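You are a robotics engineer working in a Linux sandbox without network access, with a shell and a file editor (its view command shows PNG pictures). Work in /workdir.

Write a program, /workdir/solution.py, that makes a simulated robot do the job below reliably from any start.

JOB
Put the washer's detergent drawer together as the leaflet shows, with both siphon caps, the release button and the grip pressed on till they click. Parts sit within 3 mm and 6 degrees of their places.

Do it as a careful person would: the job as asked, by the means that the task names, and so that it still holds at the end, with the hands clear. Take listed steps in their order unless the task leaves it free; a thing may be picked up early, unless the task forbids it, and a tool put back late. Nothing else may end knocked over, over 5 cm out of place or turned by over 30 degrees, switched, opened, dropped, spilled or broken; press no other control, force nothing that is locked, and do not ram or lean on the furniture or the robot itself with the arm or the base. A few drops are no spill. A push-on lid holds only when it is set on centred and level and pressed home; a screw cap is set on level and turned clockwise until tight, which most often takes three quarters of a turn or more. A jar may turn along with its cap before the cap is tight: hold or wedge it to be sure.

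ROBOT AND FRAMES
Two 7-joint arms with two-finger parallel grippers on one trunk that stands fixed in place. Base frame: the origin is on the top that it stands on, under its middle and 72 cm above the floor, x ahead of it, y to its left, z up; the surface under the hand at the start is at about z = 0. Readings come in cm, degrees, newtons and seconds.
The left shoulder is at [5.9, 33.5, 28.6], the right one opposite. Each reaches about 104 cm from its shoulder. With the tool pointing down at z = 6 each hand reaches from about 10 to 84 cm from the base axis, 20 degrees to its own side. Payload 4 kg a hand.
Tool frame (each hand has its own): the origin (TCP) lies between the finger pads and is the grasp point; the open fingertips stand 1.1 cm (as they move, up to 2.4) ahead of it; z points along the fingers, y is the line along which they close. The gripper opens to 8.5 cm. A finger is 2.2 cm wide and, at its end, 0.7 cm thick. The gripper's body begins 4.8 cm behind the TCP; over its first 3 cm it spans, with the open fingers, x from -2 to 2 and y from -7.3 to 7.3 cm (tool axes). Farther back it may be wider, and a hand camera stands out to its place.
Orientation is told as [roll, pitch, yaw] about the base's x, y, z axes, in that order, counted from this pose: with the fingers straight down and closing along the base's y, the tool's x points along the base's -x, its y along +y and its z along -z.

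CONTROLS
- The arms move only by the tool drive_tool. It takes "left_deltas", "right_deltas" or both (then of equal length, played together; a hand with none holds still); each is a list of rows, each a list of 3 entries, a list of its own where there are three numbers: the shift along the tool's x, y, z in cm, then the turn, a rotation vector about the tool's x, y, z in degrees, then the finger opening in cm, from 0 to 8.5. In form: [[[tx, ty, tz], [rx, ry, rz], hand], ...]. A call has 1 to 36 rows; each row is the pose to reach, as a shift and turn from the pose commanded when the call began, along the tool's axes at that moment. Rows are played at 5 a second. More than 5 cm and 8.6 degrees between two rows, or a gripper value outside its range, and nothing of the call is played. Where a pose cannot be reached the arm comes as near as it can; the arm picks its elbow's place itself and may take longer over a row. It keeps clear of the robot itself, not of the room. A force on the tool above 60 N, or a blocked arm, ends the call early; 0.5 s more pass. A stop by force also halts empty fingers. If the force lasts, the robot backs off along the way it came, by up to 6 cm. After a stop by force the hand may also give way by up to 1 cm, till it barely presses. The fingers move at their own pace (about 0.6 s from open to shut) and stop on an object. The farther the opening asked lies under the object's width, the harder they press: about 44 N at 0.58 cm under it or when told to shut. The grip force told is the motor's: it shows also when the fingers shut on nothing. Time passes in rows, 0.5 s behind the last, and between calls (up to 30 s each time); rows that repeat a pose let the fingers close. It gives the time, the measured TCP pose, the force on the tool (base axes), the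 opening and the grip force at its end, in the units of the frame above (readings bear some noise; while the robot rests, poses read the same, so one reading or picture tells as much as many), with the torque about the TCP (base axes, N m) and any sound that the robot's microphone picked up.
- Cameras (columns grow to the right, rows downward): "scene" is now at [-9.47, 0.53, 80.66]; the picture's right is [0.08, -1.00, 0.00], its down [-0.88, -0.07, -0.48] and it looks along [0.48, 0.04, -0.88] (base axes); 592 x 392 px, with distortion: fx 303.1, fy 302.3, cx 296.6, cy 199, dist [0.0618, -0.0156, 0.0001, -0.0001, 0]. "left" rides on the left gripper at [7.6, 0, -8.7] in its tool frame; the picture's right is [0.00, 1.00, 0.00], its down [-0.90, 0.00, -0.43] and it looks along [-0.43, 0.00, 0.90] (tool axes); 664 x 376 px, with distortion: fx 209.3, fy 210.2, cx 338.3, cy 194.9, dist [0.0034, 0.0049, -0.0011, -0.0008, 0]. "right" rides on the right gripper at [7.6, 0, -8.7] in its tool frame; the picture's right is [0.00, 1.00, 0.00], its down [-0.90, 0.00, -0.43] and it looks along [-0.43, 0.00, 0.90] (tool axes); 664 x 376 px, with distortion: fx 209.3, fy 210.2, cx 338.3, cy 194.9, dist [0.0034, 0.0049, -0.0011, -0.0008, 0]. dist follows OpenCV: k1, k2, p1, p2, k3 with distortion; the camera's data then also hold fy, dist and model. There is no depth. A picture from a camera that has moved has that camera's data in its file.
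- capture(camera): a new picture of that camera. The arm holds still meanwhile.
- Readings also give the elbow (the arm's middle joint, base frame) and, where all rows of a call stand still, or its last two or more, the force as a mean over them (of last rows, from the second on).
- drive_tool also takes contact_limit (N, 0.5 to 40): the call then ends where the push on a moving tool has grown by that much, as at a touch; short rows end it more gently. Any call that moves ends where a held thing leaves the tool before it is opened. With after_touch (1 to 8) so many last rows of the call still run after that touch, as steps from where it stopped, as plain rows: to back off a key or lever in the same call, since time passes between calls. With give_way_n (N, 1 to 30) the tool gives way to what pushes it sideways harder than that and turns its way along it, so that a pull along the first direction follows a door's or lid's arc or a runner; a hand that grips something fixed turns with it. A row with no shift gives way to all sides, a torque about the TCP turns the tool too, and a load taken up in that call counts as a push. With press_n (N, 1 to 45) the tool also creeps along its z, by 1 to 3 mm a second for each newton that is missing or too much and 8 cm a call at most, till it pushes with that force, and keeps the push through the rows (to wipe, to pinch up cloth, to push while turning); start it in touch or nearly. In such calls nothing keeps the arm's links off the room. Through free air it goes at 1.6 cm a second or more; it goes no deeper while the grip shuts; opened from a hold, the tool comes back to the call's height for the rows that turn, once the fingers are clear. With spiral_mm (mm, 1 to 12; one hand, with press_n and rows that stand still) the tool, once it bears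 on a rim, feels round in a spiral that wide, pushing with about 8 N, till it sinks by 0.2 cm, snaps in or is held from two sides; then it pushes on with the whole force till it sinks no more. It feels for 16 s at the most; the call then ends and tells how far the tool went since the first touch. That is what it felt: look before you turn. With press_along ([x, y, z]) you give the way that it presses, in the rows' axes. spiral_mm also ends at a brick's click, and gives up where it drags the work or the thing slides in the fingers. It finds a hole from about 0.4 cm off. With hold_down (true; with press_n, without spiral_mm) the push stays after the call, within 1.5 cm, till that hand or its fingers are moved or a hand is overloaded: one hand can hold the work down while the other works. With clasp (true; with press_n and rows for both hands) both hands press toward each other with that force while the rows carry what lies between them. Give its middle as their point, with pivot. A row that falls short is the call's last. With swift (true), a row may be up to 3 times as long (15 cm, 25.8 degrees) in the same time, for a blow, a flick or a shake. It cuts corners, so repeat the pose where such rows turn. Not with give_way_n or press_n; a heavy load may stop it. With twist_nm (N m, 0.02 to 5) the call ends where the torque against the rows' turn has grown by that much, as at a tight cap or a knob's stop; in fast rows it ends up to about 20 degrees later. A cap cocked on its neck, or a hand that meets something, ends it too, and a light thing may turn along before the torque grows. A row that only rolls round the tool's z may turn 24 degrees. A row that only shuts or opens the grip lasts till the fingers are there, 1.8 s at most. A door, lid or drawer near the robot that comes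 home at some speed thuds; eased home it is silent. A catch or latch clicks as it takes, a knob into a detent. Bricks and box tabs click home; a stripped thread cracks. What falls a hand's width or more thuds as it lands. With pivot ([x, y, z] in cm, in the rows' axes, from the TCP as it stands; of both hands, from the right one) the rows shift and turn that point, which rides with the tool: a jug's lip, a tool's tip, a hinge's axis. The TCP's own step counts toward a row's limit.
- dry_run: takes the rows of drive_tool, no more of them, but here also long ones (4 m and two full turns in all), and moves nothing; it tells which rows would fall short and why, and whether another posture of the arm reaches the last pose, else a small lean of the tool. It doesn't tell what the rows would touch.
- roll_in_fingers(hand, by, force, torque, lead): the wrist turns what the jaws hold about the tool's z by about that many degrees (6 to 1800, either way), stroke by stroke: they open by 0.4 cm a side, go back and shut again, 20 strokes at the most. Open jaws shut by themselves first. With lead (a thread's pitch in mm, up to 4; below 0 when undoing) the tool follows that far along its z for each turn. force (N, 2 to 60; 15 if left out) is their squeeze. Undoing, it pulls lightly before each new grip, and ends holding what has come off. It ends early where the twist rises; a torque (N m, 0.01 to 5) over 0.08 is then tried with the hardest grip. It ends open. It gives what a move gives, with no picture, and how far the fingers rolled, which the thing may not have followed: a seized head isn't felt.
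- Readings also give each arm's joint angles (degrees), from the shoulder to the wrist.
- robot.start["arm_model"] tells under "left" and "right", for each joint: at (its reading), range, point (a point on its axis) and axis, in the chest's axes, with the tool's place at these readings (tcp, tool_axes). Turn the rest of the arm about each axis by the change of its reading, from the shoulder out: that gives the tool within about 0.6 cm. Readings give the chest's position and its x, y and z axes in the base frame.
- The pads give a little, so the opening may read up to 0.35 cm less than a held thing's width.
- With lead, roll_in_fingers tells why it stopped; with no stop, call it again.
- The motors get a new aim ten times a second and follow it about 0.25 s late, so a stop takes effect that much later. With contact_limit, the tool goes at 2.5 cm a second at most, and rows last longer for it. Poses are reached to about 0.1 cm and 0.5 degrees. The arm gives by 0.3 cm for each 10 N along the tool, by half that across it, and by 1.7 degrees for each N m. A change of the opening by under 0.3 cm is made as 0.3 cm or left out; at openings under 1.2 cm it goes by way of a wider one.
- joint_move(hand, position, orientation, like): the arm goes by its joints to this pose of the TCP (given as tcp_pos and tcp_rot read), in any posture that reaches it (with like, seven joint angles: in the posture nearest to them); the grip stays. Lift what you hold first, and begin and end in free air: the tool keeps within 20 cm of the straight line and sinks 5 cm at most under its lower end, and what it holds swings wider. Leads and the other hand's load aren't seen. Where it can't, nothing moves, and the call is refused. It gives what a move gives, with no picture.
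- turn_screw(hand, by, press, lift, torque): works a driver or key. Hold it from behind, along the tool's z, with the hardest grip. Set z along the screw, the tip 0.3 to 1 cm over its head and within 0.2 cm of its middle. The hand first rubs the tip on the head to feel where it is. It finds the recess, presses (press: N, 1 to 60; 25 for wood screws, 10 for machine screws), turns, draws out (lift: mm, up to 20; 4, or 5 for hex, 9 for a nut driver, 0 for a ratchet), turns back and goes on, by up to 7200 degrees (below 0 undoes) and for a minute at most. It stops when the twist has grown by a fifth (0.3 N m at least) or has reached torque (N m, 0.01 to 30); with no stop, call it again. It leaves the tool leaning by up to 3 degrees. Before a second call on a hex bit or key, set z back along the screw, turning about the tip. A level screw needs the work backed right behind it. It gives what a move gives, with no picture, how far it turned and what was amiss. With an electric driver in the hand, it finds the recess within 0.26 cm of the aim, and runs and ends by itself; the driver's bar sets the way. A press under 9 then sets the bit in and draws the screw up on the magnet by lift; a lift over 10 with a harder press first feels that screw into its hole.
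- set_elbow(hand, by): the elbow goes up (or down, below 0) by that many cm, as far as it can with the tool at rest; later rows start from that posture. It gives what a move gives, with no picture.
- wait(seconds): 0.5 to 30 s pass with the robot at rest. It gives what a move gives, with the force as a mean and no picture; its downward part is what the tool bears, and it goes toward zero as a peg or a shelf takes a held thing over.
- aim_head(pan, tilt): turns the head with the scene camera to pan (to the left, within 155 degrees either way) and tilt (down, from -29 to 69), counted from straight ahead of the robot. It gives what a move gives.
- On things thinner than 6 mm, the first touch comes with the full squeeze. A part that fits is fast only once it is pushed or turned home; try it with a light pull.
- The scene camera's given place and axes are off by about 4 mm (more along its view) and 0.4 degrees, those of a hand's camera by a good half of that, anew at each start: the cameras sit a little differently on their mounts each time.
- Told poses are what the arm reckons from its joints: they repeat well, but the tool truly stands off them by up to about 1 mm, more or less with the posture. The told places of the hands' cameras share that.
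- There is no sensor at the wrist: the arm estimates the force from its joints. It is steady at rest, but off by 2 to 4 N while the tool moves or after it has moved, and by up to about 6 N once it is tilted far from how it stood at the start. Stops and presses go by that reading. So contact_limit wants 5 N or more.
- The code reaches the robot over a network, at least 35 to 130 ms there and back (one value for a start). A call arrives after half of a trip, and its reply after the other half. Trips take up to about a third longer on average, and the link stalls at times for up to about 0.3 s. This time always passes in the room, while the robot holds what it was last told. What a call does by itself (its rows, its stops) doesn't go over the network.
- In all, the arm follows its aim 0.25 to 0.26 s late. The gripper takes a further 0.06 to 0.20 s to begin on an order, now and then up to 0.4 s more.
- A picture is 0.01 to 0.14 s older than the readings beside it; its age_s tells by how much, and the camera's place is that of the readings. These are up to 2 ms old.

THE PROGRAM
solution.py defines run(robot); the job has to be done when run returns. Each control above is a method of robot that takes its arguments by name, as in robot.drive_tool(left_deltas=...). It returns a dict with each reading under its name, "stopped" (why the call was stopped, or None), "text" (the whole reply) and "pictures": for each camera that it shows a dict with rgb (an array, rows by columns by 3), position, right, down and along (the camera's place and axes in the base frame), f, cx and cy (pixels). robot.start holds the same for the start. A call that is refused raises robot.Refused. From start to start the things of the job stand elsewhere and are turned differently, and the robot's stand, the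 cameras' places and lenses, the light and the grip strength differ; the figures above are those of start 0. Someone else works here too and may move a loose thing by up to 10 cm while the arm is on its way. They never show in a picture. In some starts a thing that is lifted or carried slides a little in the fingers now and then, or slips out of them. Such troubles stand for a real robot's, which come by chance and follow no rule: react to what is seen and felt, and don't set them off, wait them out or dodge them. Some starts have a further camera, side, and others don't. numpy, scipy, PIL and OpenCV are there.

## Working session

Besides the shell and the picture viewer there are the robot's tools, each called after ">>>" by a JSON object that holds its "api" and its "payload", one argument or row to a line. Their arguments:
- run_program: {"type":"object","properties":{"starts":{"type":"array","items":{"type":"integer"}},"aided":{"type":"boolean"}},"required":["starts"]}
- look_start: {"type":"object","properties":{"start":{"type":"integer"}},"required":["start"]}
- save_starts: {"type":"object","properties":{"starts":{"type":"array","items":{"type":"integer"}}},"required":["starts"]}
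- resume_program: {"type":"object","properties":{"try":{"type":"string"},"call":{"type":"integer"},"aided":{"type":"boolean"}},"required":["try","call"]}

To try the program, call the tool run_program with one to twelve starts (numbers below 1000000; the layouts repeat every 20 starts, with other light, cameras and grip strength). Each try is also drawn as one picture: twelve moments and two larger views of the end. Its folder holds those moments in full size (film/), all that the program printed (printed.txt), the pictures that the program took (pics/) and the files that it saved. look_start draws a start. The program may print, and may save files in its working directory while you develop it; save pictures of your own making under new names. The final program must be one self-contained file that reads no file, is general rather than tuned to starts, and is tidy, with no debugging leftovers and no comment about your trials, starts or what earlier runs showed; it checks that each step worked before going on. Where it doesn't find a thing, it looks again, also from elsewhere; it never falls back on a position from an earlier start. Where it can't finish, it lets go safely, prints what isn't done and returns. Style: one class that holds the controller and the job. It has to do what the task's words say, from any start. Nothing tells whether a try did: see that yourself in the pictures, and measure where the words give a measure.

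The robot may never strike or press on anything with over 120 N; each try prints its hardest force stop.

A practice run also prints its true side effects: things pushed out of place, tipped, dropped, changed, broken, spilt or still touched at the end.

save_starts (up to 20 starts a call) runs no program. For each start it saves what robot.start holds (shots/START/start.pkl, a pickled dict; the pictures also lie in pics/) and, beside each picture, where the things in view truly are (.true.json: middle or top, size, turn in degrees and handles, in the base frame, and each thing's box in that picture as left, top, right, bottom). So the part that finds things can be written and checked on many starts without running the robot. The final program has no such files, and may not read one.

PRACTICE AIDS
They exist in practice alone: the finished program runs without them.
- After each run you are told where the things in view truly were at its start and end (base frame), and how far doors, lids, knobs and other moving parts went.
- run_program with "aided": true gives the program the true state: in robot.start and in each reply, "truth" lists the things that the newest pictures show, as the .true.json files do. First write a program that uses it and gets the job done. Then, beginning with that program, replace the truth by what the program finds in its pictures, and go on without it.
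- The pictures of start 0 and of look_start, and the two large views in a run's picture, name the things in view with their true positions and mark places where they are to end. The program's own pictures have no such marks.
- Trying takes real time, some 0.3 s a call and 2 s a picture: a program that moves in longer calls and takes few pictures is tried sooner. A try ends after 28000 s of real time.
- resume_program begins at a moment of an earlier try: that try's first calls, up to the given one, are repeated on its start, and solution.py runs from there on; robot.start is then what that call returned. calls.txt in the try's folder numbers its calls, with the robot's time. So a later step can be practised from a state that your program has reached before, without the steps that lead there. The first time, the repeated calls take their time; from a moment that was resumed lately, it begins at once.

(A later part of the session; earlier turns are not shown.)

View /workdir/runs/040_start116/film.png

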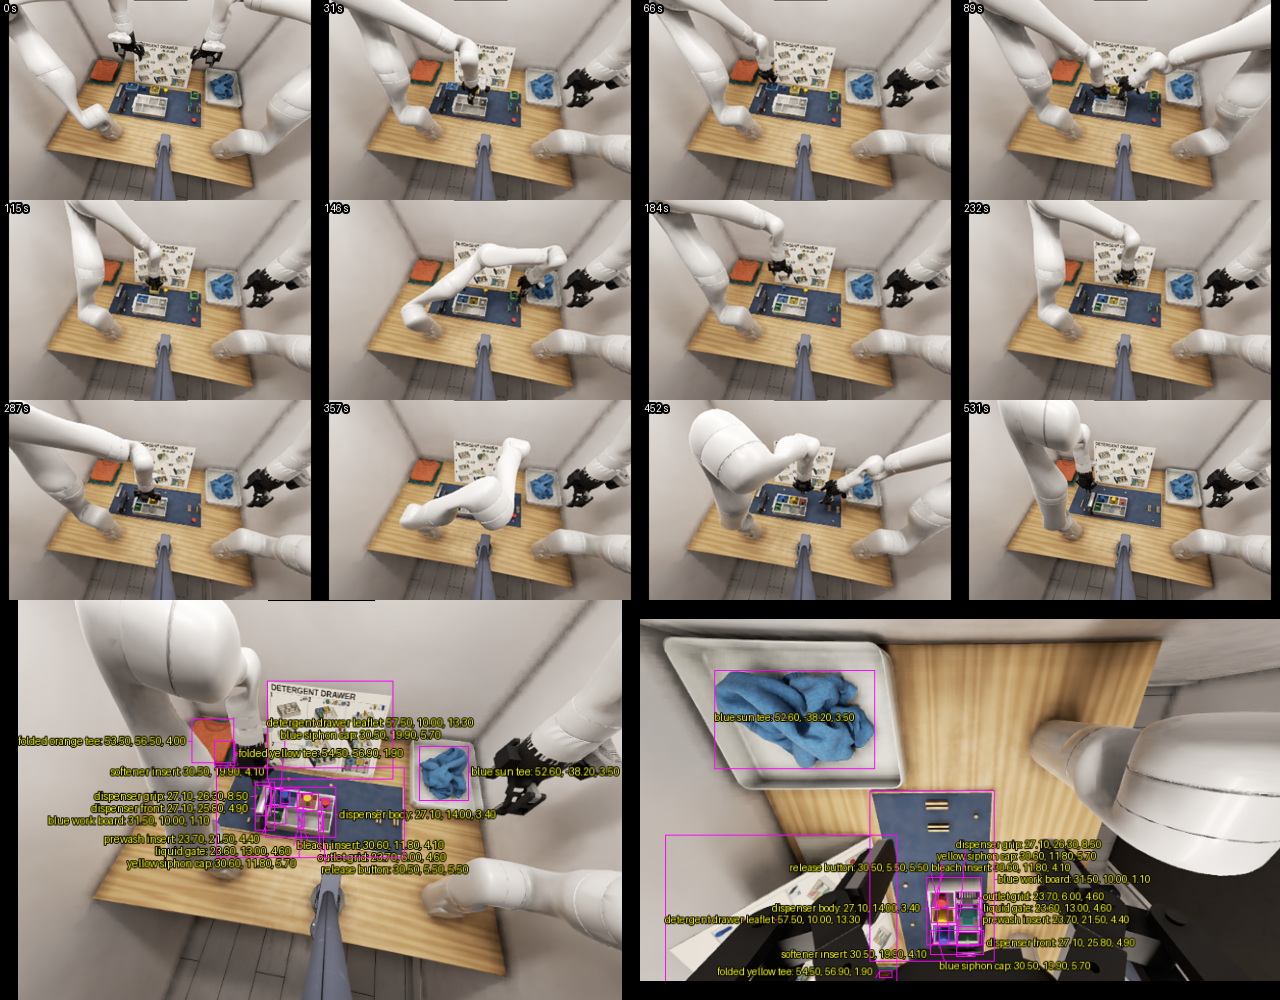

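```bash
cd /workdir && cmp solution.py runs/040_start121/solution.py && echo same && cp solution.py tmp/solution_v3_final.py; for d in runs/038_* runs/039_* runs/040_*; do echo "$d: $(tr '\n' ' ' < $d/printed.txt | grep -o 'Trouble with[^.]*\.\|The drawer is put together\|Not put on.*' | tr '\n' ' ')"; done
```

```text
same
runs/038_start83: The drawer is put together 
runs/039_start84: The drawer is put together 
runs/039_start85: Trouble with the prewash insert: it slipped out of the left hand. Trouble with the prewash insert: it slipped out of the left hand. The drawer is put together 
runs/039_start86: Trouble with the prewash insert: it slipped out of the left hand. The drawer is put together 
runs/039_start87: The drawer is put together 
runs/039_start89: The drawer is put together 
runs/039_start90: The drawer is put together 
runs/039_start91: Trouble with the bleach insert: it slipped out of the left hand. The drawer is put together 
runs/039_start92: The drawer is put together 
runs/039_start93: The drawer is put together 
runs/039_start94: The drawer is put together 
runs/039_start95: The drawer is put together 
runs/039_start96: The drawer is put together 
runs/040_start113: Trouble with the front: it slipped out of the left hand. The drawer is put together 
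runs/040_start114: The drawer is put together 
runs/040_start115: The drawer is put together 
runs/040_start116: Trouble with the release button: it slipped out of the left hand. The drawer is put together 
runs/040_start117: The drawer is put together 
runs/040_start118: The drawer is put together 
runs/040_start119: The drawer is put together 
runs/040_start120: The drawer is put together 
runs/040_start121: The drawer is put together 
runs/040_start97: The drawer is put together 
runs/040_start98: The drawer is put together 
runs/040_start99: The drawer is put together 
```

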